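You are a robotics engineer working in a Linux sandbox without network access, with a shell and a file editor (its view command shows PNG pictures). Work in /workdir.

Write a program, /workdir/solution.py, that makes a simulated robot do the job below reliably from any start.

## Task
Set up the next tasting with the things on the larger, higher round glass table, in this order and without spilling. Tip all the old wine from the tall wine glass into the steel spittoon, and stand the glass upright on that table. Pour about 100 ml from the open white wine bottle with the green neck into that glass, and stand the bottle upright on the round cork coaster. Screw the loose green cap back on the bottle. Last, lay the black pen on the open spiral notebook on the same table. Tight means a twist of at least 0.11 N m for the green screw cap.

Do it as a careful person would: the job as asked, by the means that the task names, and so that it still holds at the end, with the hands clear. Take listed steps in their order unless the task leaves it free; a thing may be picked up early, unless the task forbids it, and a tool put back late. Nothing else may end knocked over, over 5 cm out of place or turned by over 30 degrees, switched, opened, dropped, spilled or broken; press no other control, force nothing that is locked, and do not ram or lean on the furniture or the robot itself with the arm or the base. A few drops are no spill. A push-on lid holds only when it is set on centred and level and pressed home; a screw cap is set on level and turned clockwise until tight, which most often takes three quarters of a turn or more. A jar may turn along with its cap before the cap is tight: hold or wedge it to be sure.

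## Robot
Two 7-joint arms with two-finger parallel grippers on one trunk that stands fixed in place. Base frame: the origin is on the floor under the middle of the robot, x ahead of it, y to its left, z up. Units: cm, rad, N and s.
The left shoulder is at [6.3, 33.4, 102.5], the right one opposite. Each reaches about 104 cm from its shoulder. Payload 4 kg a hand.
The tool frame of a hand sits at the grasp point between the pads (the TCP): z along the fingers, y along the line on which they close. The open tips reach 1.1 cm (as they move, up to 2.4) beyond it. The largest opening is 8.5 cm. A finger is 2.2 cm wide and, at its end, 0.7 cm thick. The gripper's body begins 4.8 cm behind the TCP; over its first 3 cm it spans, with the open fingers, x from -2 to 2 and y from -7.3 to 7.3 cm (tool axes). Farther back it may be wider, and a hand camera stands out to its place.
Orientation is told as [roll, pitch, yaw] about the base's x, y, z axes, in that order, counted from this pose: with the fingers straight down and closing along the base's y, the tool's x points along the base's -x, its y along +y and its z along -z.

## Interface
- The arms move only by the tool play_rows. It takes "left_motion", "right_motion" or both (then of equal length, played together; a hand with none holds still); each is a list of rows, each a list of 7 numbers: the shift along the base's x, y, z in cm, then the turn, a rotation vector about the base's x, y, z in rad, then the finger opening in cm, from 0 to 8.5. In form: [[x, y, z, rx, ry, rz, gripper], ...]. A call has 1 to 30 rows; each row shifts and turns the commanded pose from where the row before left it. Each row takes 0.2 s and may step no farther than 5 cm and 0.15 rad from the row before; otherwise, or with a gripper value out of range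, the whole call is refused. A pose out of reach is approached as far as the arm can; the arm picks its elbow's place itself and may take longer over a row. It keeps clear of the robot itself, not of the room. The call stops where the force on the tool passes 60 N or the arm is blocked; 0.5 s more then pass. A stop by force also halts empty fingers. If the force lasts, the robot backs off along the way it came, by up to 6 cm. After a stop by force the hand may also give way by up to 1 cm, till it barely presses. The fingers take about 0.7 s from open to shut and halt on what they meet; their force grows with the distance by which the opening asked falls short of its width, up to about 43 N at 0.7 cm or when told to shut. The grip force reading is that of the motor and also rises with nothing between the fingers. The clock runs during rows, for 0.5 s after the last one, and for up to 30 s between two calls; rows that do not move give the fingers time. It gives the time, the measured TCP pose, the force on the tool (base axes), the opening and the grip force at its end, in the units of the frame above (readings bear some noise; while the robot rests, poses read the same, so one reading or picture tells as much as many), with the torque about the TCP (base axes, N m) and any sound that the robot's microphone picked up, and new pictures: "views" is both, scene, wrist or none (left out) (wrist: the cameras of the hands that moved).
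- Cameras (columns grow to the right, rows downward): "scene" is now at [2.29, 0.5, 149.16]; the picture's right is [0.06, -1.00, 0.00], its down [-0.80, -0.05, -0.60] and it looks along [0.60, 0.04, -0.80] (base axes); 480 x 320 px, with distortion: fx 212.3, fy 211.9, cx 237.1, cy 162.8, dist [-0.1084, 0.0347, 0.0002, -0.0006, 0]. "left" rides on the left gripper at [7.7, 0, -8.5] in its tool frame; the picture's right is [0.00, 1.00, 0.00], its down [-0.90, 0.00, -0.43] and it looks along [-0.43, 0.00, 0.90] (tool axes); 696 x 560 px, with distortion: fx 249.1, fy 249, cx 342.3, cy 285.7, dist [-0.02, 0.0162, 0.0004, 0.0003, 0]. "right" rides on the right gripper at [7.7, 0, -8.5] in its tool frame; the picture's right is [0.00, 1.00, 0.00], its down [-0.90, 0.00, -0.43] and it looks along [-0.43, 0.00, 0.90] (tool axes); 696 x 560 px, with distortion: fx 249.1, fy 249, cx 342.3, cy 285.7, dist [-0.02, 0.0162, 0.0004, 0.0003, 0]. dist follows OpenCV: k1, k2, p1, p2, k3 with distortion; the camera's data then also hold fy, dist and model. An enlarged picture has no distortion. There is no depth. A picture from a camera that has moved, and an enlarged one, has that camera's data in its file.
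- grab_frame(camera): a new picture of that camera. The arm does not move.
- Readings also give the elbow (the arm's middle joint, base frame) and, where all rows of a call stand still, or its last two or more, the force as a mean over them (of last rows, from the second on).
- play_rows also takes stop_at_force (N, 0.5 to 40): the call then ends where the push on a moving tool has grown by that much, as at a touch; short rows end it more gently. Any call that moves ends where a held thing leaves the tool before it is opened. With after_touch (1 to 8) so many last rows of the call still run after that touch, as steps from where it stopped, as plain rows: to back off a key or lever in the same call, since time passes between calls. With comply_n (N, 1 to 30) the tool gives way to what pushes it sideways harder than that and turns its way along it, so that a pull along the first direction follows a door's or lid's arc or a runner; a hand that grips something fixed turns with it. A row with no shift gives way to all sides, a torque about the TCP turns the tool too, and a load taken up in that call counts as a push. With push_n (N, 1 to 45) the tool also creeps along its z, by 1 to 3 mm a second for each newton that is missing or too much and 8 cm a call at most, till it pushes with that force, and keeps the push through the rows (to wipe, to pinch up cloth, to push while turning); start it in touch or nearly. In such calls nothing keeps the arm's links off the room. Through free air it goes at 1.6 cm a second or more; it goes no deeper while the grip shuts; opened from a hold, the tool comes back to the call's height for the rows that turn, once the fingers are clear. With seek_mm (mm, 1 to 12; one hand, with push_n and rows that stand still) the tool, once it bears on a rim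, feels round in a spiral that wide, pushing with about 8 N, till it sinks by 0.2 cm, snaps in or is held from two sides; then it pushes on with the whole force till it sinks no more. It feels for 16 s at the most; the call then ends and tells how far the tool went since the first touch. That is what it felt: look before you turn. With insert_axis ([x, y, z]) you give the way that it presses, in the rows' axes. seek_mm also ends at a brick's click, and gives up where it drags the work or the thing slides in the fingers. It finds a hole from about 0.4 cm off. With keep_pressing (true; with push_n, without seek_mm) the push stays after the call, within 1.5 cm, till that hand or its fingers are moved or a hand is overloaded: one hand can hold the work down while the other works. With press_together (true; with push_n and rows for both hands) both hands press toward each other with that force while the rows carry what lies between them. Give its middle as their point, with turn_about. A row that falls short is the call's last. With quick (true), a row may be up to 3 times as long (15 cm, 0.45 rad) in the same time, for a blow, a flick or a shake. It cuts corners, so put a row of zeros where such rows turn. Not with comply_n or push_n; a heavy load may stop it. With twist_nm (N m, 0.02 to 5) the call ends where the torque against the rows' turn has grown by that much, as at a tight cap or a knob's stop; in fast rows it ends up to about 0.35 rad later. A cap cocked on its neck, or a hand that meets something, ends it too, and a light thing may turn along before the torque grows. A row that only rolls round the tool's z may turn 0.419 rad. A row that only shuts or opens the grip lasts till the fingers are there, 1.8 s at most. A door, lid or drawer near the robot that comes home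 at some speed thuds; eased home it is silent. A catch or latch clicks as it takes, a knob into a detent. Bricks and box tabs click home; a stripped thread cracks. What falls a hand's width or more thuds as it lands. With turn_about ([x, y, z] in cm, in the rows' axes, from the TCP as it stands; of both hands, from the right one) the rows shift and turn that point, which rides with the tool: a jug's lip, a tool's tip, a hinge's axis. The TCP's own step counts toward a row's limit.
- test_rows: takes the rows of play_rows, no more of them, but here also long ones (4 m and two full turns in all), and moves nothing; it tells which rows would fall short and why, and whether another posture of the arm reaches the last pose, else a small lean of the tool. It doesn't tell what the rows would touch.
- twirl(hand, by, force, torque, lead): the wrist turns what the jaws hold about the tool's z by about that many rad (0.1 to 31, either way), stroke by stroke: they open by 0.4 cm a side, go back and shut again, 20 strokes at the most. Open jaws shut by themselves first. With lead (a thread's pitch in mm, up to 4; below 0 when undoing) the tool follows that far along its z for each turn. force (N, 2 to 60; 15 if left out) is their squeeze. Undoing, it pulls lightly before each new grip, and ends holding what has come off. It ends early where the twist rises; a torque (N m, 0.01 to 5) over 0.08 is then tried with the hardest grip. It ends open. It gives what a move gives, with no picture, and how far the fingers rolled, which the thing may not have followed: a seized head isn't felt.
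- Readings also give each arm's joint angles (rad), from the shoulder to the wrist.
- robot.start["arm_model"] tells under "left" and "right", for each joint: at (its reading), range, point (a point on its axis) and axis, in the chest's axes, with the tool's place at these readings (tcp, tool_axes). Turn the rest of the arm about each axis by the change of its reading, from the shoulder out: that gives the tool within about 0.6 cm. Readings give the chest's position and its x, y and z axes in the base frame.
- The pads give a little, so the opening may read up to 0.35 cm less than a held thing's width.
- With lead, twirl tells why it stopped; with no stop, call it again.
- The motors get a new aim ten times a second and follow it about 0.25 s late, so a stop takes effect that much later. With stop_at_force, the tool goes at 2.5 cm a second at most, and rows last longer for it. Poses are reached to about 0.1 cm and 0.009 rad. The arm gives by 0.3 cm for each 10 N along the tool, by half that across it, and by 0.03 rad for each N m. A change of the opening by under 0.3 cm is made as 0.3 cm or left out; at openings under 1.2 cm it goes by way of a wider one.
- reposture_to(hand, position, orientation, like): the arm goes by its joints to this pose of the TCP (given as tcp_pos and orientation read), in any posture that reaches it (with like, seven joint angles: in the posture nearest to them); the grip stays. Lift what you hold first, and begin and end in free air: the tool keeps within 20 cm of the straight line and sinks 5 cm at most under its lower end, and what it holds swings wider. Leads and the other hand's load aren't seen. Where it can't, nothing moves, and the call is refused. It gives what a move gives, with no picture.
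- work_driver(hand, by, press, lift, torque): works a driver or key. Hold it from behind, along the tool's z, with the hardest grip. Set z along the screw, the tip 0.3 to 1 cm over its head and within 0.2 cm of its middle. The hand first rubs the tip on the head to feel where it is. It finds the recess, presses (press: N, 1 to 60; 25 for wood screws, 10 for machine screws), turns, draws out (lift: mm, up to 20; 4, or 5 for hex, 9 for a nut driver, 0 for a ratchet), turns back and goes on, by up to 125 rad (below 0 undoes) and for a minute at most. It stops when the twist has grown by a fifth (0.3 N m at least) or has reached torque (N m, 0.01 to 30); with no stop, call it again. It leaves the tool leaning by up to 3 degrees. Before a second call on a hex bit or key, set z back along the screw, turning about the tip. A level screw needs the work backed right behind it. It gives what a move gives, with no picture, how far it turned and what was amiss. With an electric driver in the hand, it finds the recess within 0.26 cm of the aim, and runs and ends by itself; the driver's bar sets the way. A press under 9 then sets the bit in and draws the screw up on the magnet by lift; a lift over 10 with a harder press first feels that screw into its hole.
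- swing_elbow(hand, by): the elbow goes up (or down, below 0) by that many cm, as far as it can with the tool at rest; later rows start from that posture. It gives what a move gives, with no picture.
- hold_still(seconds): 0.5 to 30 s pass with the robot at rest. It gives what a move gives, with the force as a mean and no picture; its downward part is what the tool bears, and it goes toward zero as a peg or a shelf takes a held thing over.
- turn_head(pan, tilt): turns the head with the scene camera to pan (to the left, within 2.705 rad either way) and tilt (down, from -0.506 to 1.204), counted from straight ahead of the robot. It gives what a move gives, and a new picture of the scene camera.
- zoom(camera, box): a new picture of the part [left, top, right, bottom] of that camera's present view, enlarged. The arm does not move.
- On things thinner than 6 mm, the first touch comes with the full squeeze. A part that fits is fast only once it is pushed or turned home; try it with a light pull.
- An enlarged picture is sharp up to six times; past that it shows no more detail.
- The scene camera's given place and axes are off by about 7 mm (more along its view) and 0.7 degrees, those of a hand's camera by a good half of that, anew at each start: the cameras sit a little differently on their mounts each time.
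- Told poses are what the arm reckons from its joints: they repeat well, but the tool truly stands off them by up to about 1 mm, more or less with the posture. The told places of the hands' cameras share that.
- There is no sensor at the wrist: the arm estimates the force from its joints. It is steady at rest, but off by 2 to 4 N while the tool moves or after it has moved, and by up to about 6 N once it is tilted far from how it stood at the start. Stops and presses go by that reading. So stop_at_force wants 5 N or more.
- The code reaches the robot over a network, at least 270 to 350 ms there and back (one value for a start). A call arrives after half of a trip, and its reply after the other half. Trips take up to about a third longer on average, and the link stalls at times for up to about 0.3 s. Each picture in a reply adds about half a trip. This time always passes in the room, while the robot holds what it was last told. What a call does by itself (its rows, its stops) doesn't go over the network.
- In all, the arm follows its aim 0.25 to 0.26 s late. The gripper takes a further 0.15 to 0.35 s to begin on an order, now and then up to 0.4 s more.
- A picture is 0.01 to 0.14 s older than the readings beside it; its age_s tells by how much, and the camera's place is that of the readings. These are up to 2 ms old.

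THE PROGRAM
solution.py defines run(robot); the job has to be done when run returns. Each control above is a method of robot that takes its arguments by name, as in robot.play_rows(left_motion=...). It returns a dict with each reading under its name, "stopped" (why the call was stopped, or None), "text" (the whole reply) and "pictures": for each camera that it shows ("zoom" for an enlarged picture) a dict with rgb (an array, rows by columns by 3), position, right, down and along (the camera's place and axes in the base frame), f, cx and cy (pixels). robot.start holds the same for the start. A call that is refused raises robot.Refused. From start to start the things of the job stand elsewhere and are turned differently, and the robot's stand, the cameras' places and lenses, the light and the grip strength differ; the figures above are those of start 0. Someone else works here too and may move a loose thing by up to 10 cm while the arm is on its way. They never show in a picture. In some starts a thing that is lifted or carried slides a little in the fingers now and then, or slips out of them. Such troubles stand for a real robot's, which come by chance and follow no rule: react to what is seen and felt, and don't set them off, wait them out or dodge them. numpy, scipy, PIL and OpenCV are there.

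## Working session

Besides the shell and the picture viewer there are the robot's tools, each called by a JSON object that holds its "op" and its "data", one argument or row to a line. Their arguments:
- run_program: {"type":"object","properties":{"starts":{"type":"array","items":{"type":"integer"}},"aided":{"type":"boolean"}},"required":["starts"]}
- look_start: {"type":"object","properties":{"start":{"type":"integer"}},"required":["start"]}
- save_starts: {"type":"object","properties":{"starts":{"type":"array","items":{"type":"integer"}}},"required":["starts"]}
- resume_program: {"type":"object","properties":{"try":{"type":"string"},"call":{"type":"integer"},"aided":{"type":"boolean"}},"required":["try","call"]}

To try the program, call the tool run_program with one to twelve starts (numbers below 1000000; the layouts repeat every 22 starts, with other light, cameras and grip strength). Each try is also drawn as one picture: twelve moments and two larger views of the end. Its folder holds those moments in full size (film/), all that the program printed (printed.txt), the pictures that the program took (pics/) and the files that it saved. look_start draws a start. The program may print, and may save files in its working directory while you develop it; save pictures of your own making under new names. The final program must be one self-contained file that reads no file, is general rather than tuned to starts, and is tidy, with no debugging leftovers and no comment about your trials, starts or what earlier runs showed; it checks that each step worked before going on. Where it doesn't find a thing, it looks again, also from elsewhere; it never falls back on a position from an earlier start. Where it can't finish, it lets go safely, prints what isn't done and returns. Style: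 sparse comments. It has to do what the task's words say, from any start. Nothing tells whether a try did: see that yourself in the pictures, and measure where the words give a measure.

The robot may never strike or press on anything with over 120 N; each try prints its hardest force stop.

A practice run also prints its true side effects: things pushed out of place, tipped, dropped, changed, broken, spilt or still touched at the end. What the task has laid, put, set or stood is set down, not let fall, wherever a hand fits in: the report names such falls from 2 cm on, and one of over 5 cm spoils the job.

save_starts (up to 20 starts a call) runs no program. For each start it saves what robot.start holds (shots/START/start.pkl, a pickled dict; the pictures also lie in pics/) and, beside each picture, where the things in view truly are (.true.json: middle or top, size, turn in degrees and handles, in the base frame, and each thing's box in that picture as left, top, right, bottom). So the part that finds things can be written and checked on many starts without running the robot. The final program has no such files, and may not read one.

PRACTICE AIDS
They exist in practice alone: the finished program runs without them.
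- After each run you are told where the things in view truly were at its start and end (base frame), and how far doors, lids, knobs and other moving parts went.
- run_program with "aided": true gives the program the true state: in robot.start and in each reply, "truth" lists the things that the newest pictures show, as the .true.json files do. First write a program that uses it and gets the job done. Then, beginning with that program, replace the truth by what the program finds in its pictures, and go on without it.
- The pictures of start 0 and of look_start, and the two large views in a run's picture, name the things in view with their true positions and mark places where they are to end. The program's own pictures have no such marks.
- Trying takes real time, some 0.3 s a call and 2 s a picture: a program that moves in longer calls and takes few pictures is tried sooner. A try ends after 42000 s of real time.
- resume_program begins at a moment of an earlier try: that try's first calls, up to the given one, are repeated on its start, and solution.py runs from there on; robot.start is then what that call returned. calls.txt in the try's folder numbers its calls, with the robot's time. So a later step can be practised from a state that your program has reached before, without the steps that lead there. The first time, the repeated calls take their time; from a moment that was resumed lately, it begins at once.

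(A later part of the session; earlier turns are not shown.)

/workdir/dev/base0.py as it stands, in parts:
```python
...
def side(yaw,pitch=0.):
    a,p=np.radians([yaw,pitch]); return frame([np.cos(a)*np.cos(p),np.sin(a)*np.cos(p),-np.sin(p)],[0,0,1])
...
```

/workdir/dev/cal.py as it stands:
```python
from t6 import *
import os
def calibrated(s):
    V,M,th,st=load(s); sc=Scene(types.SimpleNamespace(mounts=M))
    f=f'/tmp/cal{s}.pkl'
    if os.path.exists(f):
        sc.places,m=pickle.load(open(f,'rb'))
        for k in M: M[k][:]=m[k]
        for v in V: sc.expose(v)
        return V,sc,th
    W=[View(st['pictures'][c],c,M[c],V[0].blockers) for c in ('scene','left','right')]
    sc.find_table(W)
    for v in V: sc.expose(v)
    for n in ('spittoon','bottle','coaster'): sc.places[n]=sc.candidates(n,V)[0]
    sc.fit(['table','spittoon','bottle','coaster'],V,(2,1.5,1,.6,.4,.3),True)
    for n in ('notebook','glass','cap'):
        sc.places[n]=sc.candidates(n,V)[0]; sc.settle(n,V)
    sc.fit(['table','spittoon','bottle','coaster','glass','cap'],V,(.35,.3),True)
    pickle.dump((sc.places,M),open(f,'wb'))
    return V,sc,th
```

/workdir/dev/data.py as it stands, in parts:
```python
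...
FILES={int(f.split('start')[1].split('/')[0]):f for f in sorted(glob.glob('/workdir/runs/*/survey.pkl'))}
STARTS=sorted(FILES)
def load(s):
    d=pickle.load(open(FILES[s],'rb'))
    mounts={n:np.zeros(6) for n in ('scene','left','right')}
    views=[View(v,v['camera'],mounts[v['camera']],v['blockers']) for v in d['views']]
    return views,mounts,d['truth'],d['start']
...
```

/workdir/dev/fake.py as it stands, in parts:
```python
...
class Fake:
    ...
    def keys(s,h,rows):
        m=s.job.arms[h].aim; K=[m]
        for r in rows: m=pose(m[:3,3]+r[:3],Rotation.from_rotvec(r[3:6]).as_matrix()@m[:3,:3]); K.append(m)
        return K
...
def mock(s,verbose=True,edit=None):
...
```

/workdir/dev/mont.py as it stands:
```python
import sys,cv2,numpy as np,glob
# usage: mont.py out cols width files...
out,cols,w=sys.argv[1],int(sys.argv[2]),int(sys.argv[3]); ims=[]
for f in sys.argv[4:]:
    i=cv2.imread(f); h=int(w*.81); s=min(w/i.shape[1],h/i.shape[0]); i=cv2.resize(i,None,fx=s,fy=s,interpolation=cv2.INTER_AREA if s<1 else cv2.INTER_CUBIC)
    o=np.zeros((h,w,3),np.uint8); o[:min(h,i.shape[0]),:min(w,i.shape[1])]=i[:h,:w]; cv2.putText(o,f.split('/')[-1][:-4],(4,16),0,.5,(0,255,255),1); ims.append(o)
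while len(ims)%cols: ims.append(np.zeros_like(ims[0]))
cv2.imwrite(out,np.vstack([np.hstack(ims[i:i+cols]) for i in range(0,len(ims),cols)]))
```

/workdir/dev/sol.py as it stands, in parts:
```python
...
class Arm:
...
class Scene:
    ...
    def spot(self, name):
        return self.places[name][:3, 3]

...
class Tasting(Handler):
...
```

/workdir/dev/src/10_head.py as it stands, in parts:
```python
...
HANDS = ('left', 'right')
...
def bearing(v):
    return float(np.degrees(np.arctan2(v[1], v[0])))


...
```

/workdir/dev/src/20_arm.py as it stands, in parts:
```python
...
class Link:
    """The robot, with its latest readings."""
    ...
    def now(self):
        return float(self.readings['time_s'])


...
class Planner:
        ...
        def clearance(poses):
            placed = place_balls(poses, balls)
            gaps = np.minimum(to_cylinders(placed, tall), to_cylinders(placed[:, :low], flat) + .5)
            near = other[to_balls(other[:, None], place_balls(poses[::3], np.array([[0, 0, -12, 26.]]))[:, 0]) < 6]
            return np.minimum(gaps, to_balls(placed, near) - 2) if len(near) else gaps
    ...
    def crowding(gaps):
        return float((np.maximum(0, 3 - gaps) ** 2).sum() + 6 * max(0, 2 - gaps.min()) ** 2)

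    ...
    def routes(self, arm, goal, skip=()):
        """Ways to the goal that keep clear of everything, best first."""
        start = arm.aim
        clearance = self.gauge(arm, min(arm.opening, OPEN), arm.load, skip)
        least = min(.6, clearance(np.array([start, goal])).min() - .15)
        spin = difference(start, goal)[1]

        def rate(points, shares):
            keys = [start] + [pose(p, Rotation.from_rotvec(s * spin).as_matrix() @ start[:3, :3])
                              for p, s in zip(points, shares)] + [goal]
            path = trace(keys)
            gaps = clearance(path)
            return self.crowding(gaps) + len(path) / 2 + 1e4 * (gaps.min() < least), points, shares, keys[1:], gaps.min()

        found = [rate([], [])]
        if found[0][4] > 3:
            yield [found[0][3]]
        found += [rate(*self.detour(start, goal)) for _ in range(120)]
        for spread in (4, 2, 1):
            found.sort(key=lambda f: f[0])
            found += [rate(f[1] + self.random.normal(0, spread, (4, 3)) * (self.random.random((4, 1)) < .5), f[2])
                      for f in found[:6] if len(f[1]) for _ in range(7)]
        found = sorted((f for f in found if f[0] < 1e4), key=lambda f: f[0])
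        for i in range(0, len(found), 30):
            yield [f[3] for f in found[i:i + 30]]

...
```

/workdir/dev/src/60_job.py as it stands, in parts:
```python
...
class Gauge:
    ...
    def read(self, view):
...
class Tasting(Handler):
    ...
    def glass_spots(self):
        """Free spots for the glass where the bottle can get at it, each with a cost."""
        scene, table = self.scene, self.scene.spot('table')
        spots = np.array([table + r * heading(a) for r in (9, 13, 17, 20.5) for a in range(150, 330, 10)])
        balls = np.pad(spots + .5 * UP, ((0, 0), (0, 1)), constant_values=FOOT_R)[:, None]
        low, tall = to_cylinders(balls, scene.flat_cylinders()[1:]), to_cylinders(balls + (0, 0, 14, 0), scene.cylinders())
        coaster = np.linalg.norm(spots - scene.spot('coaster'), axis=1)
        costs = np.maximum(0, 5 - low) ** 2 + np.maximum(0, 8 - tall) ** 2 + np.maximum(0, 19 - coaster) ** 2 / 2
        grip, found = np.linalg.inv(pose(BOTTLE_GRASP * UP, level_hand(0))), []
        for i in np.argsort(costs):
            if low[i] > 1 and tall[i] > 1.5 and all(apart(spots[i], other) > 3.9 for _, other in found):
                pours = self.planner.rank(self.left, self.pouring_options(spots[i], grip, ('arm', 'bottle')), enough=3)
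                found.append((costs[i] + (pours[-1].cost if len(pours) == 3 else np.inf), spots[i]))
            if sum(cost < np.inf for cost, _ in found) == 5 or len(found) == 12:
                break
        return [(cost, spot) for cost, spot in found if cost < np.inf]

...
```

```bash
cd /workdir; cat dev/fake.py; cat dev/build.sh; cat runs/014_start44/calls.txt | head -100; ls runs/014_start44; ls runs
```

```text
# kinematic stand-in for the robot: tests planning only
from cal import *
import traceback
class Fake:
    class Refused(Exception): pass
    def __init__(s,start): s.start=start; s.r={k:v for k,v in start.items()}; s.job=None; s.calls=0; s.width=None
    def setq(s,h,q):
        m=s.job.arms[h].posture_pose(q); s.r=dict(s.r); s.r[h+'_tcp_pos']=m[:3,3]; s.r[h+'_orientation']=euler(m[:3,:3]); s.r[h+'_joint angles']=q
        s.r[h+" joints allow a turn about the tool's z of"]=[3.1-q[6],q[6]+3.1]
    def keys(s,h,rows):
        m=s.job.arms[h].aim; K=[m]
        for r in rows: m=pose(m[:3,3]+r[:3],Rotation.from_rotvec(r[3:6]).as_matrix()@m[:3,:3]); K.append(m)
        return K
    def play_rows(s,left_motion=None,right_motion=None,stop_at_force=None,**k):
        h='left' if left_motion else 'right'; rows=left_motion or right_motion; a=s.job.arms[h]; s.calls+=1
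        assert len(rows)<=30 and all(np.linalg.norm(r[:3])<=5 and np.linalg.norm(r[3:6])<=(.419 if abs(unit(np.array(r[3:6])+1e-12)@a.aim[:3,2])>.999 else .15)+1e-6 for r in rows),rows
        K=s.keys(h,rows); stopped=None
        if stop_at_force and a.held:
            z={'glass':66,'bottle':66.6,'cap':97.0,'spittoon':66}[a.held]
            n=[i for i,m in enumerate(K) if (m@a.grip)[2,3]<z]
            if n: K=K[:n[0]+1]; stopped='as was asked'
        q,e=a.linkage.follow(a.joints,[trace(K+[K[-1]])]); s.setq(h,q[0,-1])
        if e.max()>.01: print('   !! lag',e.max().round(3))
        s.r[h+'_finger_gap']=rows[-1][6] or (GRASPS[a.held][1] if a.held else s.width); s.r['time_s']+=.2*len(rows)+.85; s.r['stopped']=stopped
        return s.r
    def test_rows(s,**k): return {'text':'every row is in reach'}
    def hold_still(s,seconds): return s.r
    def reposture_to(s,hand,position,orientation,like): s.calls+=1; s.setq(hand,np.array(like)); s.r['stopped']=None; s.r['time_s']+=2.5; return s.r
def mock(s,verbose=True,edit=None):
    V,sc,th=calibrated(s); st=load(s)[3]; f=Fake(st); job=f.job=Tasting(f); S=job.scene
    S.places=dict(sc.places); t=th['black ballpoint pen']; S.places['pen']=pose(at(t['centre'],66),turn(UP,t['yaw']+90))
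    page=sc.blank_page(V)
    if edit: edit(S)
    S.watch=S.overview=lambda *a:[]; S.inspect=lambda *a,**k:[]; S.in_hand=S.confirm=S.find=lambda *a:True; S.close_up=lambda *a:[]; S.blank_page=lambda v:page
    job.side_view=lambda:None; sol.Gauge=lambda *a:None
    job.dose=lambda arm,tilted,*a:arm.move(*[tilted(t) for t in (70,80,92)])
    job.label=lambda:np.random.rand(40,40)
    take=job.take
    def take2(arm,name,*a,**k): f.width=GRASPS[name][1]; return take(arm,name,*a,**k)
    job.take=take2
    begin=job.planner.begin; log=[]
    def begin2(arm,options,what,*a,**k):
        t0=time.process_time(); o=begin(arm,options,what,*a,**k); log.append(f'{what.split()[-1]}:{o.cost:.0f}/{time.process_time()-t0:.0f}s'); return o
    job.planner.begin=begin2
    job.views_from_above(0); t0=time.process_time(); sol.print=lambda *a:None
    for step in job.steps() if hasattr(job,'steps') else (job.empty_glass,job.stand_glass,job.pour,job.stand_bottle,job.cap_bottle,job.lay_pen):
        try: step()
        except (Trouble,GiveUp) as e: log.append(f'\n    FAIL {step.__name__}: {e}'); break
    g=S.places.get('glass')
    print(s,f'{time.process_time()-t0:.0f}s calls {f.calls} t{f.r["time_s"]:.0f}',(g[:2,3]-S.spot('table')[:2]).round() if g is not None else '',' '.join(log),flush=True)
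    return job
if __name__=='__main__':
    for s in [int(a) for a in sys.argv[1:]] or STARTS: mock(s)
#!/bin/bash
# usage: build.sh [extra files appended]
cd /workdir; python3 - "$@" <<'P'
import glob,sys
parts=[open(f).read().strip('\n') for f in sorted(glob.glob('dev/src/*.py'))]
parts=[('\n\n\n'.join(parts)).replace('\n\n\n    def ','\n\n    def ')]
open('dev/sol.py','w').write('\n\n\n'.join(parts)+'\n')
parts+=[open(f).read().strip('\n') for f in sys.argv[1:]]
open('solution.py','w').write('\n\n\n'.join(parts)+'\n')
P
1 0.3 s zoom
2 0.8 s zoom
3 1.3 s zoom
4 7.9 s reposture_to
5 14.2 s reposture_to
6 20.4 s reposture_to
7 26.6 s reposture_to
8 26.9 s zoom
9 27.4 s zoom
10 27.9 s zoom
11 34.2 s zoom
12 34.7 s zoom
13 35.1 s zoom
14 39.3 s reposture_to
15 42.6 s reposture_to
16 45.8 s reposture_to
17 48.9 s reposture_to
18 52.1 s reposture_to
19 53.7 s play_rows
20 54.2 s test_rows
21 57.4 s play_rows
22 57.7 s zoom
23 60.5 s play_rows
24 62.4 s play_rows
25 64.0 s play_rows
26 64.3 s zoom
27 64.8 s zoom
28 65.3 s grab_frame
29 67.6 s test_rows
30 72.4 s play_rows
31 72.8 s zoom
32 73.3 s zoom
33 73.8 s zoom
34 78.5 s play_rows
35 85.3 s play_rows
36 88.2 s play_rows
37 92.0 s hold_still
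38 97.6 s play_rows
39 101.8 s play_rows
40 106.2 s reposture_to
41 109.4 s reposture_to
42 112.6 s reposture_to
43 115.8 s reposture_to
44 119.0 s reposture_to
45 119.3 s zoom
46 119.8 s zoom
47 120.3 s zoom
48 122.5 s test_rows
49 124.8 s play_rows
50 130.4 s play_rows
51 132.0 s play_rows
52 134.2 s play_rows
53 134.5 s zoom
54 135.0 s zoom
55 135.6 s zoom
56 136.1 s zoom
57 136.6 s zoom
58 137.1 s grab_frame
59 138.5 s play_rows
60 138.9 s test_rows
61 142.3 s play_rows
62 142.6 s zoom
63 145.6 s play_rows
64 147.6 s play_rows
65 149.2 s play_rows
66 149.5 s zoom
67 150.0 s grab_frame
68 150.5 s grab_frame
69 151.5 s test_rows
70 155.5 s play_rows
71 155.9 s zoom
72 156.4 s zoom
73 157.7 s test_rows
74 162.9 s play_rows
75 163.2 s zoom
76 163.7 s grab_frame
77 164.2 s grab_frame
78 165.8 s test_rows
79 166.8 s play_rows
80 167.1 s zoom
81 167.6 s zoom
82 168.7 s test_rows
83 170.8 s play_rows
84 171.2 s zoom
85 171.7 s grab_frame
86 172.1 s grab_frame
87 173.1 s test_rows
88 174.1 s play_rows
89 174.4 s zoom
90 174.9 s zoom
91 176.1 s test_rows
92 178.2 s play_rows
calls.txt
film
film.png
pics
printed.txt
solution.py
002_start1
004_start0
005_start0
006_start0
007_start0
008_start0
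009_start0
010_start0
011_start22
011_start23
012_start24
012_start25
012_start26
012_start27
012_start28
012_start29
012_start30
012_start31
012_start32
012_start33
013_start34
013_start35
013_start36
013_start37
013_start38
013_start39
013_start41
013_start42
013_start43
014_start44
```

```bash
cd /workdir; ls -l --time-style=full-iso runs/014_start44/pics | awk '{print $7,$9}' | grep png | head -60; cat runs/014_start44/printed.txt; ls -l --time-style=full-iso runs/014_start44 runs/013_start4*/ | awk '{print $7,$9}'; uptime; ps aux --sort=-%cpu | head -5
```

```text
00:00:00.000000000 000_left.png
00:00:00.000000000 000_right.png
00:00:00.000000000 000_scene.png
00:00:00.000000000 001_zoom.png
00:00:00.000000000 002_zoom.png
00:00:00.000000000 003_zoom.png
00:00:00.000000000 012_zoom.png
00:00:00.000000000 013_zoom.png
00:00:00.000000000 014_zoom.png
00:00:00.000000000 015_zoom.png
00:00:00.000000000 017_zoom.png
00:00:00.000000000 018_zoom.png
00:00:00.000000000 031_zoom.png
00:00:00.000000000 036_zoom.png
00:00:00.000000000 037_zoom.png
00:00:00.000000000 038_right.png
00:00:00.000000000 042_zoom.png
00:00:00.000000000 043_zoom.png
00:00:00.000000000 044_zoom.png
00:00:00.000000000 063_zoom.png
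00:00:00.000000000 064_zoom.png
00:00:00.000000000 065_zoom.png
00:00:00.000000000 072_zoom.png
00:00:00.000000000 073_zoom.png
00:00:00.000000000 074_zoom.png
00:00:00.000000000 075_zoom.png
00:00:00.000000000 076_zoom.png
00:00:00.000000000 077_right.png
00:00:00.000000000 082_zoom.png
00:00:00.000000000 087_zoom.png
00:00:00.000000000 088_left.png
00:00:00.000000000 089_right.png
00:00:00.000000000 093_zoom.png
00:00:00.000000000 094_zoom.png
00:00:00.000000000 097_zoom.png
00:00:00.000000000 098_left.png
00:00:00.000000000 099_right.png
00:00:00.000000000 103_zoom.png
00:00:00.000000000 104_zoom.png
00:00:00.000000000 107_zoom.png
00:00:00.000000000 108_left.png
00:00:00.000000000 109_right.png
00:00:00.000000000 113_zoom.png
00:00:00.000000000 114_zoom.png
done survey 26.6
done empty_glass 101.8
done stand_glass 134.2
trouble pour 162.9 the left arm did not get there: stopped in row 19 (left hand): the arm was blocked; the commanded pose is now the measured one
trouble pour 170.8 the left arm did not get there: stopped in row 4 (left hand): the arm was blocked; the commanded pose is now the measured one
trouble pour 178.2 the left arm did not get there: stopped in row 4 (left hand): the arm was blocked; the commanded pose is now the measured one
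 
 
00:00:00.000000000 calls.txt
12:57:53.365796624 film
00:00:00.000000000 film.png
12:57:45.879608145 pics
12:57:42.833796180 printed.txt
12:56:38.184228826 solution.py
12:57:45.921796310 survey.pkl
 
 
 
00:00:00.000000000 calls.txt
12:57:50.433796501 film
00:00:00.000000000 film.png
12:57:43.053318964 pics
12:57:39.657796046 printed.txt
12:56:37.397449343 solution.py
12:57:43.101796191 survey.pkl
 
 
 
00:00:00.000000000 calls.txt
12:58:23.505797895 film
00:00:00.000000000 film.png
12:58:14.355140142 pics
12:58:10.998867722 printed.txt
12:57:11.865348746 solution.py
12:58:14.401797511 survey.pkl
 
 
 
00:00:00.000000000 calls.txt
15:09:19.018129228 film
00:00:00.000000000 film.png
15:05:53.275103675 pics
15:06:40.470122541 printed.txt
14:39:58.362645526 solution.py
 15:28:52 up 18:39,  0 users,  load average: 0.00, 0.00, 0.00
USER       PID %CPU %MEM    VSZ   RSS TTY      STAT START   TIME COMMAND
root         1  0.2  0.3  64996 13088 ?        S<Ll  2026   2:24 /process_api --firecracker-init --addr 0.0.0.0:2024 --max-ws-buffer-size 32768 --block-local-connections --log-vsock-port 5002 --control-vsock-port 5001 --listen-vsock-port 2024 --tcp-readiness-only --auth-required
root      4084  0.1  0.0      0     0 ?        I    15:28   0:00 [kdamond.0]
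root      3749  0.0  0.0      0     0 ?        I    14:22   0:00 [kworker/0:1-virtio_vsock]
```

View /workdir/runs/014_start44/film.png

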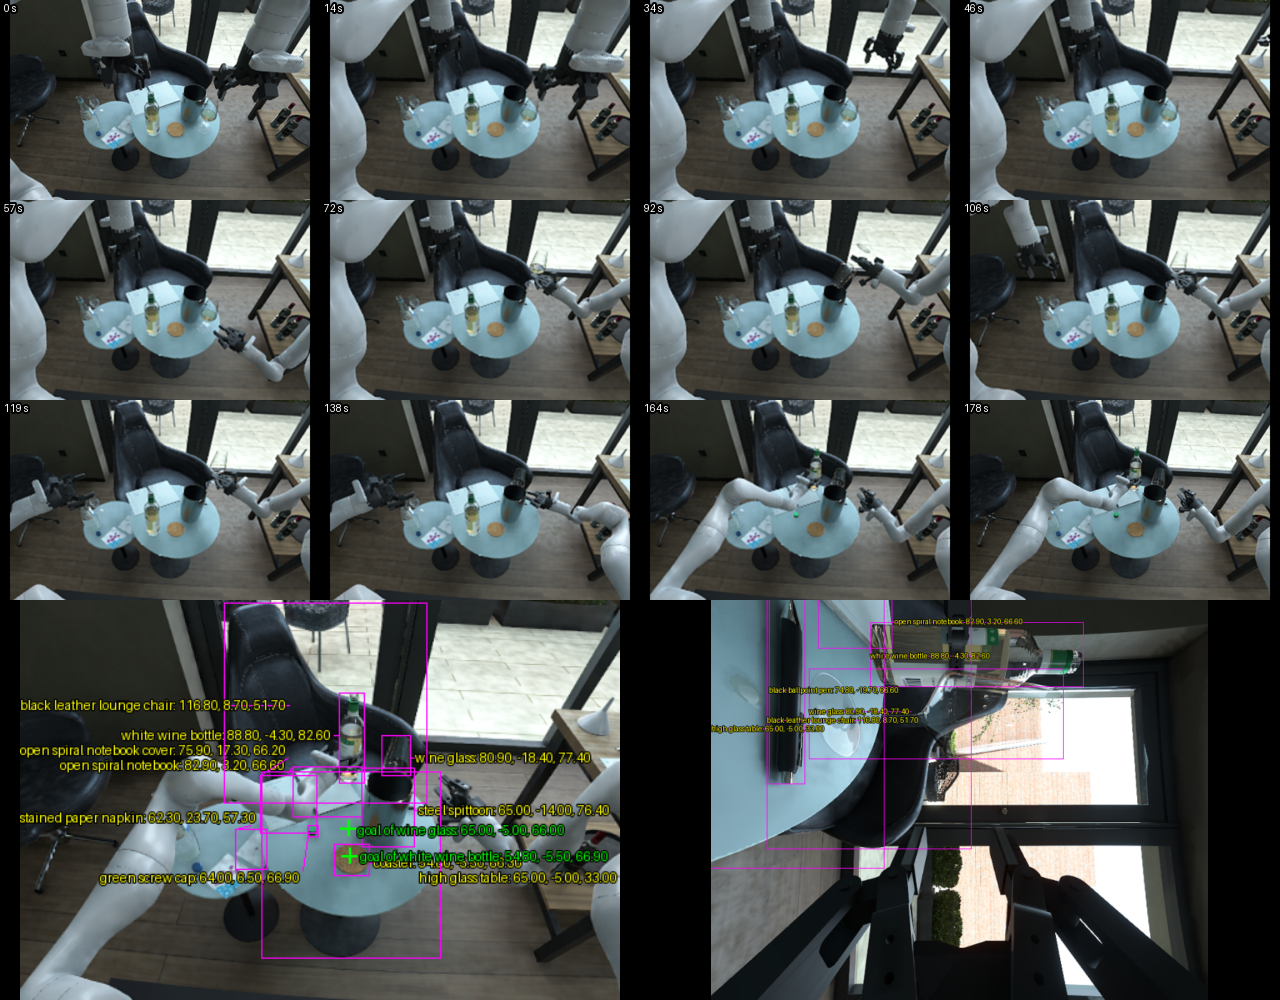

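```bash
cd /workdir/dev; cat cal.py data.py; cat > lay2.py <<'E'
import json,numpy as np
for s in range(22):
    th={}
    import glob
    for f in glob.glob(f'/workdir/shots/{s}/pics/*.true.json'):
        d=json.load(open(f))
        for t in (d if isinstance(d,list) else d.get('things',d)):
            th[t['name']]=t
    if s==0: print(th['black ballpoint pen'], list(th))
    c=lambda n:np.array(th[n].get('centre',th[n].get('middle',[np.nan]*3))) if n in th else np.full(3,np.nan)
    T=c('high glass table')[:2]
    f=lambda n:str((c(n)[:2]-T).round().astype(int).tolist()).replace(' ','') if n in th else '?'
    out=f'{s:2d} T{T} sp{f("steel spittoon")} z{c("steel spittoon")[2]:.1f} gl{f("wine glass")} bo{f("white wine bottle")} co{f("coaster")} nb{f("open spiral notebook")}'
    if 'black ballpoint pen' in th:
        p=th['black ballpoint pen']; y=np.radians(p.get('yaw',p.get('turn',0))+90); d=7*np.array([np.cos(y),np.sin(y)]); pc=c('black ballpoint pen')[:2]
        e=[pc+d,pc-d]; sp=c('steel spittoon')[:2]
        out+=f' pen {(e[0]-T).round()} {(e[1]-T).round()} ends-sp {np.linalg.norm(e[0]-sp):.1f} {np.linalg.norm(e[1]-sp):.1f} min {min(np.linalg.norm(pc+t*d-sp) for t in np.linspace(-1,1,30)):.1f}'
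    print(out)
E
python3 lay2.py
```

```text
from t6 import *
import os
def calibrated(s):
    V,M,th,st=load(s); sc=Scene(types.SimpleNamespace(mounts=M))
    f=f'/tmp/cal{s}.pkl'
    if os.path.exists(f):
        sc.places,m=pickle.load(open(f,'rb'))
        for k in M: M[k][:]=m[k]
        for v in V: sc.expose(v)
        return V,sc,th
    W=[View(st['pictures'][c],c,M[c],V[0].blockers) for c in ('scene','left','right')]
    sc.find_table(W)
    for v in V: sc.expose(v)
    for n in ('spittoon','bottle','coaster'): sc.places[n]=sc.candidates(n,V)[0]
    sc.fit(['table','spittoon','bottle','coaster'],V,(2,1.5,1,.6,.4,.3),True)
    for n in ('notebook','glass','cap'):
        sc.places[n]=sc.candidates(n,V)[0]; sc.settle(n,V)
    sc.fit(['table','spittoon','bottle','coaster','glass','cap'],V,(.35,.3),True)
    pickle.dump((sc.places,M),open(f,'wb'))
    return V,sc,th
import glob,pickle,sys,numpy as np,cv2
sys.path.insert(0,'/workdir/dev')
import sol
from sol import *
FILES={int(f.split('start')[1].split('/')[0]):f for f in sorted(glob.glob('/workdir/runs/*/survey.pkl'))}
STARTS=sorted(FILES)
def load(s):
    d=pickle.load(open(FILES[s],'rb'))
    mounts={n:np.zeros(6) for n in ('scene','left','right')}
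    views=[View(v,v['camera'],mounts[v['camera']],v['blockers']) for v in d['views']]
    return views,mounts,d['truth'],d['start']
def sheet(ims,cols,out='/workdir/dev/v/a.png',labels=None):
    ims=[np.clip(i,0,255).astype(np.uint8) for i in ims]
    ims=[np.ascontiguousarray(np.dstack([i]*3) if i.ndim==2 else i) for i in ims]
    h=max(i.shape[0] for i in ims); w=max(i.shape[1] for i in ims)
    o=[]
    for k,i in enumerate(ims):
        p=np.zeros((h,w,3),np.uint8); p[:i.shape[0],:i.shape[1]]=i
        if labels: cv2.putText(p,str(labels[k]),(3,14),0,.5,(255,255,0),1)
        o.append(p)
    while len(o)%cols: o.append(np.zeros_like(o[0]))
    cv2.imwrite(out,np.vstack([np.hstack(o[i:i+cols]) for i in range(0,len(o),cols)])[...,::-1])Traceback (most recent call last):
  File "/workdir/dev/lay2.py", line 9, in <module>
    if s==0: print(th['black ballpoint pen'], list(th))
                   ~~^^^^^^^^^^^^^^^^^^^^^^^
KeyError: 'black ballpoint pen'
```

```bash
cd /workdir/dev; cat > lay2.py <<'E'
from data import *
for s in STARTS:
    th=pickle.load(open(FILES[s],'rb'))['truth']
    c=lambda n:np.array(th[n]['centre']) if n in th else np.full(3,np.nan)
    T=c('high glass table')[:2]
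    f=lambda n:str((c(n)[:2]-T).round().astype(int).tolist()).replace(' ','') if n in th else '?'
    out=f'{s%22:2d} T{T} sp{f("steel spittoon")} z{c("steel spittoon")[2]:.1f} gl{f("wine glass")} bo{f("white wine bottle")} co{f("coaster")} nb{f("open spiral notebook")}'
    p=th['black ballpoint pen']; y=np.radians(p['yaw']+90); d=7*np.array([np.cos(y),np.sin(y)]); pc=c('black ballpoint pen')[:2]
    e=[pc+d,pc-d]; sp=c('steel spittoon')[:2]
    out+=f' pen {(e[0]-T).round()} {(e[1]-T).round()} ends-sp {np.linalg.norm(e[0]-sp):.1f} {np.linalg.norm(e[1]-sp):.1f} min {min(np.linalg.norm(pc+t*d-sp) for t in np.linspace(-1,1,30)):.1f}'
    print(out)
print(th['black ballpoint pen'])
E
python3 lay2.py
```

```text
Traceback (most recent call last):
  File "/workdir/dev/lay2.py", line 5, in <module>
    T=c('high glass table')[:2]
      ~^^^^^^^^^^^^^^^^^^^^
  File "/workdir/dev/lay2.py", line 4, in <lambda>
    c=lambda n:np.array(th[n]['centre']) if n in th else np.full(3,np.nan)
                        ~~~~~^^^^^^^^^^
KeyError: 'centre'
```

```bash
cd /workdir/dev; python3 -c "
from data import *
th=pickle.load(open(FILES[22],'rb'))['truth']
for k,v in th.items(): print(k,{a:b for a,b in v.items() if a not in('box','name')})
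"
```

```text
wine glass {'centre': [57.0, -22.0, 77.4], 'size': [8.6, 8.4, 22.9], 'yaw': -90.0, 'tilt': 0, 'foot_top_z': [66.0, 88.9]}
steel spittoon {'centre': [65.0, -14.0, 76.4], 'size': [12.7, 12.7, 20.8], 'yaw': -90.0, 'tilt': 0, 'foot_top_z': [66.0, 86.8]}
high glass table {'top': [65.0, -5.0, 66.0], 'size': [38.3, 38.3], 'yaw': -90.0}
white wine bottle {'centre': [52.7, 7.4, 81.7], 'size': [7.2, 7.2, 31.4], 'yaw': 166.0, 'tilt': 0, 'foot_top_z': [66.0, 97.4]}
coaster {'centre': [54.8, -5.5, 66.3], 'size': [10.0, 10.0, 0.6], 'yaw': -167.0, 'tilt': 0, 'foot_top_z': [66.0, 66.6]}
open spiral notebook {'centre': [82.9, 3.2, 66.6], 'size': [16.2, 21.2, 1.3], 'yaw': -63.0, 'tilt': 0, 'foot_top_z': [66.0, 67.3]}
black ballpoint pen {'centre': [74.8, -19.7, 66.6], 'size': [1.2, 14.0, 1.4], 'yaw': 1.0, 'tilt': 23, 'foot_top_z': [65.8, 67.5]}
mineral water bottle {'centre': [59.1, 47.2, 71.6], 'size': [9.1, 9.1, 29.0], 'yaw': -92.0, 'tilt': 0, 'foot_top_z': [57.1, 86.1]}
water goblet {'centre': [71.9, 48.0, 64.2], 'size': [6.9, 6.8, 14.2], 'yaw': -90.0, 'tilt': 0, 'foot_top_z': [57.1, 71.3]}
```

```bash
cd /workdir/dev; sed -i "s/th\[n\]\['centre'\]/th[n].get('centre',th[n].get('top'))/; /^print(th/d" lay2.py; python3 lay2.py
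```

```text
 0 T[65. -5.] sp[0,-9] z76.4 gl[-8,-17] bo[-12,12] co[-10,0] nb[18,8] pen [10. -8.] [ 10. -22.] ends-sp 9.8 16.1 min 9.7
 1 T[60.  0.] sp[0,-9] z77.0 gl[-8,-17] bo[-19,13] co[-4,2] nb[19,8] pen [  2. -21.] [ 5. -7.] ends-sp 12.3 4.8 min 4.2
 2 T[65.  5.] sp[0,-9] z76.4 gl[-8,-17] bo[-10,13] co[-12,-3] nb[18,10] pen [-3. -2.] [11. -4.] ends-sp 7.3 12.3 min 6.4
 3 T[65.  5.] sp[0,-9] z77.1 gl[-16,-12] bo[-8,7] co[-19,0] nb[14,13] pen [-10.  -6.] [ 4. -6.] ends-sp 10.1 5.8 min 3.6
 4 T[60. 10.] sp[0,-9] z76.4 gl[-14,-15] bo[-10,15] co[-15,0] nb[19,7] pen [  4. -15.] [ -6. -25.] ends-sp 6.8 16.7 min 6.8
 5 T[55.  0.] sp[0,-9] z76.4 gl[-8,-17] bo[-13,15] co[-19,0] nb[19,10] pen [  9. -10.] [  9. -24.] ends-sp 9.4 17.6 min 9.4
 6 T[65. -5.] sp[0,-9] z76.4 gl[-14,-13] bo[-12,13] co[-13,0] nb[19,10] pen [  3. -22.] [ 14. -13.] ends-sp 13.0 14.4 min 11.7
 7 T[60.  5.] sp[0,-7] z77.1 gl[-17,-13] bo[-14,12] co[-19,0] nb[16,4] pen [-0. -7.] [ -3. -21.] ends-sp 0.7 14.7 min 0.7
 8 T[50.  0.] sp[0,-9] z76.4 gl[-13,-13] bo[-10,14] co[-11,2] nb[18,8] pen [ 14. -23.] [  1. -16.] ends-sp 19.5 7.2 min 7.2
 9 T[50.  5.] sp[0,-9] z76.4 gl[-8,-17] bo[-11,20] co[-19,2] nb[19,10] pen [15. -9.] [ 10. -22.] ends-sp 14.9 16.2 min 13.8
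10 T[50.  0.] sp[-1,-11] z76.4 gl[-12,-14] bo[-17,12] co[-19,-2] nb[18,11] pen [19. -8.] [ 18. -22.] ends-sp 20.2 22.0 min 19.7
11 T[ 55. -10.] sp[0,-9] z76.4 gl[-13,-17] bo[-16,14] co[-12,0] nb[17,8] pen [  4. -27.] [  8. -13.] ends-sp 18.4 8.7 min 8.7
12 T[60. -5.] sp[0,-9] z76.4 gl[-14,-16] bo[-6,4] co[-18,5] nb[16,11] pen [13. -9.] [  3. -19.] ends-sp 13.2 10.9 min 9.7
13 T[50.  5.] sp[-2,-12] z76.4 gl[-13,-12] bo[-10,17] co[-14,0] nb[14,18] pen [  6. -14.] [ 18. -21.] ends-sp 7.7 21.6 min 7.7
14 T[65.  0.] sp[0,-9] z76.8 gl[-13,-17] bo[-10,13] co[-14,-4] nb[17,4] pen [ 11. -12.] [  1. -21.] ends-sp 11.8 11.5 min 9.3
15 T[60. -5.] sp[0,-9] z76.4 gl[-13,-14] bo[-12,14] co[-10,0] nb[12,15] pen [ 11. -23.] [ 15. -10.] ends-sp 18.1 15.0 min 14.7
16 T[55.  0.] sp[0,-9] z76.4 gl[-12,-18] bo[-16,15] co[-14,1] nb[18,6] pen [  1. -24.] [  9. -12.] ends-sp 14.5 9.1 min 8.8
17 T[60.  0.] sp[-2,-10] z76.4 gl[-13,-14] bo[-17,15] co[-14,4] nb[15,2] pen [ 10. -22.] [ 7. -8.] ends-sp 16.5 8.9 min 8.9
19 T[55. -5.] sp[0,-10] z76.8 gl[-8,-17] bo[-17,15] co[-2,-2] nb[15,15] pen [ 17. -16.] [ 7. -6.] ends-sp 18.0 8.0 min 8.0
20 T[55.  0.] sp[0,-9] z76.4 gl[12,-14] bo[-12,18] co[-18,-3] nb[18,10] pen [-10.  -6.] [-4.  6.] ends-sp 10.7 16.0 min 10.5
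21 T[65. 10.] sp[0,-9] z76.4 gl[-15,-16] bo[-12,12] co[-16,-1] nb[18,10] pen [ -8. -10.] [ -2. -22.] ends-sp 8.0 13.5 min 7.5
```

```bash
cd /workdir/runs/014_start44/pics; for f in 082_zoom 088_left 098_left 108_left; do python3 -c "
import json,numpy as np;d=json.load(open('$f.json'));print('$f',{k:(np.round(v,2).tolist() if not isinstance(v,str) else v) for k,v in d.items() if k in('position','right','down','along','camera')})"; done; cd /workdir; python3 dev/mont.py dev/v/a.png 3 460 runs/014_start44/pics/{082_zoom,088_left,098_left,097_zoom,103_zoom,104_zoom}.png
```

```text
082_zoom {'position': [47.39, 24.06, 85.63], 'right': [-0.95, -0.31, -0.0], 'down': [-0.13, 0.41, -0.9], 'along': [0.28, -0.86, -0.43]}
088_left {'position': [49.83, 16.53, 87.12], 'right': [-0.95, -0.31, -0.0], 'down': [-0.13, 0.41, -0.9], 'along': [0.28, -0.86, -0.43]}
098_left {'position': [81.18, 0.07, 86.75], 'right': [-0.5, -0.87, 0.01], 'down': [-0.4, 0.22, -0.89], 'along': [0.77, -0.45, -0.46]}
108_left {'position': [80.97, 0.08, 86.76], 'right': [-0.5, -0.87, 0.01], 'down': [-0.4, 0.22, -0.89], 'along': [0.77, -0.45, -0.46]}
```

View /workdir/dev/v/a.png

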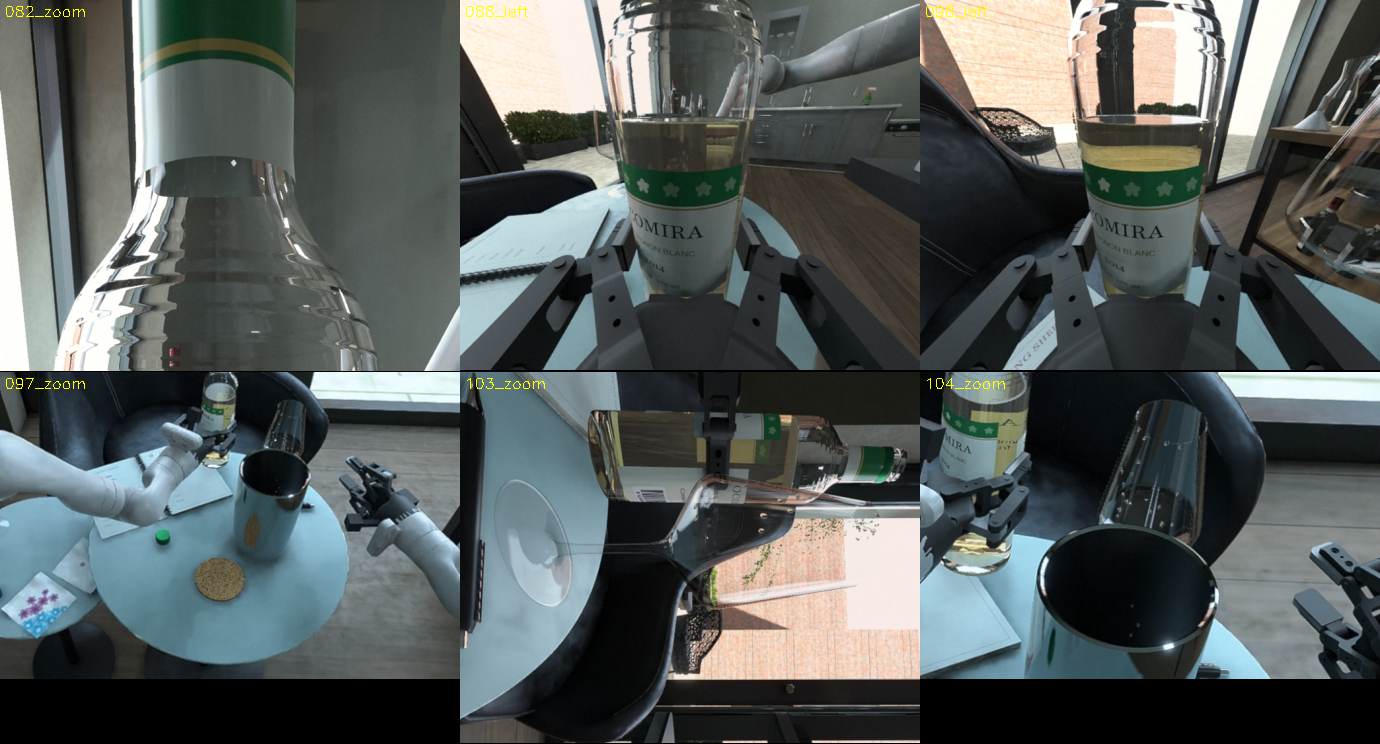

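```bash
cd /workdir/dev; cat > t7.py <<'E'
from fake import *
mv=Arm.move
def move(self,*keys,**k):
    if self.held=='bottle': print('move',[np.round(m[:3,3],1).tolist() for m in keys],[round(bearing(m[:3,2])) for m in keys])
    mv(self,*keys,**k)
Arm.move=move
mock(22)
E
OMP_NUM_THREADS=1 python3 t7.py
```

```text
move [[52.4, 7.9, 79.5]] [-72]
move [[54.3, -2.7, 82.5]] [-38]
move [[54.3, -2.7, 82.5]] [-35]
move [[54.4, -2.2, 83.1]] [-29]
move [[54.9, -0.8, 86.0], [55.1, -0.2, 88.7], [55.1, -0.2, 92.2]] [-25, -22, -17]
move [[54.9, -0.8, 86.0], [54.4, -2.2, 83.1], [54.3, -2.7, 82.5]] [-25, -29, -38]
move [[54.7, -5.5, 81.6]] [-48]
move [[54.7, -5.5, 81.6]] [-48]
22 9s calls 83 t243 [-16. -13.] glass:0/0s spittoon:33/1s glass:36/1s bottle:0/0s glass:20/0s glass:60/1s bottle:0/0s cap:22/0s bottle:151/1s pen:75/1s notebook:15/1s
```

```bash
cd /workdir/dev; cat >> t7.py <<'E'
Tasting.glass_spots=lambda s:[(0,s.scene.spot('table')+(15.9,-13.4,0))]
mock(22)
E
sed -i 's/^mock(22)$//;' t7.py; echo 'mock(22)' >> t7.py; OMP_NUM_THREADS=1 python3 t7.py
```

```text
move [[52.4, 7.9, 79.5]] [-72]
move [[52.4, 7.9, 80.9], [52.4, 7.9, 82.5], [70.7, 1.8, 82.5], [89.0, -4.3, 82.5], [89.0, -4.3, 82.5]] [-72, -72, -30, -30, -30]
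move [[89.0, -4.3, 82.5]] [-30]
move [[89.2, -3.9, 83.1]] [-30]
move [[90.0, -2.6, 86.0], [90.3, -2.0, 88.7], [90.3, -2.0, 92.2]] [-30, -30, -30]
move [[90.0, -2.6, 86.0], [89.2, -3.9, 83.1], [89.0, -4.3, 82.5]] [-30, -30, -30]
move [[90.1, -3.5, 83.4], [90.6, 0.9, 84.9], [75.0, 4.5, 84.7], [56.7, -2.2, 84.2], [54.7, -5.5, 81.6]] [-30, -30, -30, -48, -48]
move [[54.7, -5.5, 81.6]] [-48]
22 11s calls 77 t220 [ 16. -13.] glass:0/0s spittoon:33/1s glass:3/1s bottle:0/0s glass:21/0s glass:57/1s bottle:1/1s cap:22/0s bottle:151/1s pen:79/0s 
    FAIL lay_pen: no clear way to the notebook
```

```bash
cd /workdir/dev
python3 - <<'E'
import re
p='src/60_job.py'; s=open(p).read()
s=s.replace("for r in (9, 13, 17, 20.5) for a in range(150, 330, 10)])","for r in (15, 18, 21) for a in range(190, 275, 8)])")
open(p,'w').write(s)
p='src/20_arm.py'; s=open(p).read()
s=s.replace("""        least = min(.6, clearance(np.array([start, goal])).min() - .15)
""","""        ends = clearance(np.array([start, goal])) - .15
""")
s=s.replace("""            gaps = clearance(path)
            return self.crowding(gaps) + len(path) / 2 + 1e4 * (gaps.min() < least), points, shares, keys[1:], gaps.min()
""","""            gaps, steps = clearance(path), np.arange(len(path))
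            least = np.minimum(1.5, np.minimum(ends[0] + .15 * steps, ends[1] + .15 * steps[::-1]))
            return self.crowding(gaps) + len(path) / 2 + 1e4 * (gaps < least).any(), points, shares, keys[1:], gaps.min()
""")
open(p,'w').write(s)
E
cat > log.py <<'E'
import time as _time
_log = open('log.txt', 'w')
_call = Link.__call__
_n = [0, _time.time()]


def _logged(self, control, **arguments):
    t0 = _time.time()
    reply = _call(self, control, **arguments)
    _n[0] += 1
    line = f'{_n[0]} {control} cpu {t0 - _n[1]:.1f} wall {_time.time() - t0:.1f} t {self.now():.1f} '
    _n[1] = _time.time()
    for hand in HANDS:
        rows = arguments.get(hand + '_motion')
        if control != 'test_rows' and (rows or arguments.get('hand') == hand):
            line += f'{hand} rows {len(rows or ())} ' + ' '.join(
                f'{k} {np.round(reply[hand + "_" + key], 2).tolist()}' for k, key in
                (('p', 'tcp_pos'), ('o', 'orientation'), ('f', 'contact_force'), ('m', 'torque'), ('g', 'finger_gap'), ('q', 'joint angles'))).replace(', ', ',')
    line += ' ' + str({k: v for k, v in arguments.items() if k not in ('left_motion', 'right_motion', 'position', 'orientation', 'like')})
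    if reply.get('stopped'):
        line += ' STOP ' + reply['stopped']
    line += ''.join(f' {k}={v}' for k, v in reply.items() if 'sound' in k or 'heard' in k)
    _log.write(line + '\n')
    _log.flush()
    return reply


Link.__call__ = _logged
E
./build.sh dev/log.py; (OMP_NUM_THREADS=1 python3 fake.py 22 23 24 25 26 27 28 29 30 31 32 > /tmp/m1.txt 2>&1 &  OMP_NUM_THREADS=1 python3 fake.py 33 34 35 36 37 38 39 41 42 43 > /tmp/m2.txt 2>&1; wait); cat /tmp/m1.txt /tmp/m2.txt
```

```text
22 9s calls 84 t242 [-19.  -9.] glass:0/0s spittoon:33/1s glass:29/1s bottle:0/0s glass:11/0s glass:57/1s bottle:1/0s cap:22/0s bottle:151/1s pen:75/0s notebook:15/1s
23 8s calls 85 t237 [-21.  -4.] glass:0/0s spittoon:40/1s glass:4/0s bottle:0/0s glass:11/0s glass:57/1s bottle:18/1s cap:24/0s bottle:151/1s pen:82/0s notebook:14/1s
24 6s calls 72 t208 [-16. -14.] glass:0/0s spittoon:33/1s glass:46/1s bottle:0/0s glass:15/0s glass:62/1s bottle:0/1s cap:22/0s bottle:151/1s 
    FAIL lay_pen: there is no room to take the pen
25 5s calls 72 t206 [-17. -12.] glass:0/0s spittoon:44/1s glass:39/1s bottle:0/0s glass:12/0s glass:62/1s bottle:0/0s cap:22/0s bottle:151/1s 
    FAIL lay_pen: there is no room to take the pen
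26 11s calls 84 t243 [-17. -12.] glass:0/0s spittoon:33/1s glass:39/1s bottle:0/0s glass:11/0s glass:63/1s bottle:0/0s cap:22/0s bottle:151/1s pen:64/1s notebook:5/3s
27 7s calls 84 t238 [-17. -12.] glass:0/0s spittoon:33/1s glass:59/1s bottle:0/0s glass:11/0s glass:65/1s bottle:0/0s cap:22/0s bottle:151/1s pen:64/0s notebook:6/1s
28 11s calls 88 t253 [-17. -12.] glass:0/0s spittoon:33/1s glass:26/1s bottle:0/0s glass:13/0s glass:60/1s bottle:0/0s cap:22/0s bottle:151/1s pen:77/0s notebook:32/2s
29 11s calls 77 t210 [-17. -12.] glass:0/0s spittoon:53/1s glass:61/0s bottle:0/0s glass:11/0s glass:66/1s bottle:0/1s cap:22/0s bottle:151/1s pen:88/1s 
    FAIL lay_pen: no clear way to the notebook
30 9s calls 82 t234 [-21.  -4.] glass:0/0s spittoon:33/1s glass:44/1s bottle:18/0s glass:11/0s glass:57/1s bottle:2/0s cap:22/0s bottle:151/1s pen:63/0s notebook:4/1s
31 8s calls 83 t241 [-19.  -9.] glass:0/0s spittoon:33/1s glass:111/1s bottle:0/0s glass:11/0s glass:65/1s bottle:1/0s cap:22/0s bottle:151/1s pen:65/0s notebook:6/0s
32 2s calls 25 t74  glass:5/0s spittoon:33/1s 
    FAIL stand_glass: no clear way to a place for the glass
33 12s calls 85 t249 [-17. -12.] glass:0/1s spittoon:33/1s glass:82/1s bottle:15/0s glass:11/0s glass:60/1s bottle:5/1s cap:22/0s bottle:151/1s pen:63/0s notebook:7/4s
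34 6s calls 72 t208 [-17. -12.] glass:0/0s spittoon:33/1s glass:8/1s bottle:0/0s glass:11/0s glass:60/1s bottle:0/0s cap:22/0s bottle:151/1s 
    FAIL lay_pen: there is no room to take the pen
35 8s calls 85 t247 [-19.  -9.] glass:7/0s spittoon:33/1s glass:70/1s bottle:2/0s glass:11/0s glass:65/1s bottle:1/1s cap:22/0s bottle:151/1s pen:71/1s notebook:5/1s
36 7s calls 83 t240 [-13. -16.] glass:0/0s spittoon:33/1s glass:73/1s bottle:0/0s glass:11/0s glass:62/1s bottle:0/0s cap:22/0s bottle:151/1s pen:102/1s notebook:11/1s
37 9s calls 83 t239 [-19.  -9.] glass:0/0s spittoon:34/1s glass:24/1s bottle:0/0s glass:11/0s glass:59/1s bottle:0/0s cap:22/0s bottle:151/1s pen:70/1s notebook:7/1s
38 9s calls 84 t239 [-19.  -9.] glass:0/0s spittoon:33/1s glass:45/1s bottle:0/0s glass:11/0s glass:62/1s bottle:0/0s cap:22/0s bottle:151/1s pen:69/0s notebook:9/2s
39 7s calls 84 t238 [-17. -12.] glass:2/0s spittoon:33/1s glass:21/1s bottle:0/0s glass:11/0s glass:62/1s bottle:0/0s cap:22/0s bottle:151/1s pen:64/0s notebook:9/1s
41 5s calls 42 t129 [-21.  -4.] glass:1/1s spittoon:35/1s glass:4/1s bottle:2/0s glass:11/0s glass:57/1s 
    FAIL stand_bottle: no clear way to a place for the bottle
42 5s calls 48 t142 [-16. -14.] glass:0/0s spittoon:34/1s glass:101/1s bottle:0/0s glass:13/0s glass:71/1s bottle:18/0s 
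    FAIL stand_bottle: no clear way back for the left hand
43 7s calls 78 t219 [-13. -16.] glass:0/0s spittoon:33/1s glass:55/1s bottle:0/0s glass:18/0s glass:64/1s bottle:0/0s cap:22/0s bottle:151/1s pen:131/0s 
    FAIL lay_pen: no clear way to the notebook
```

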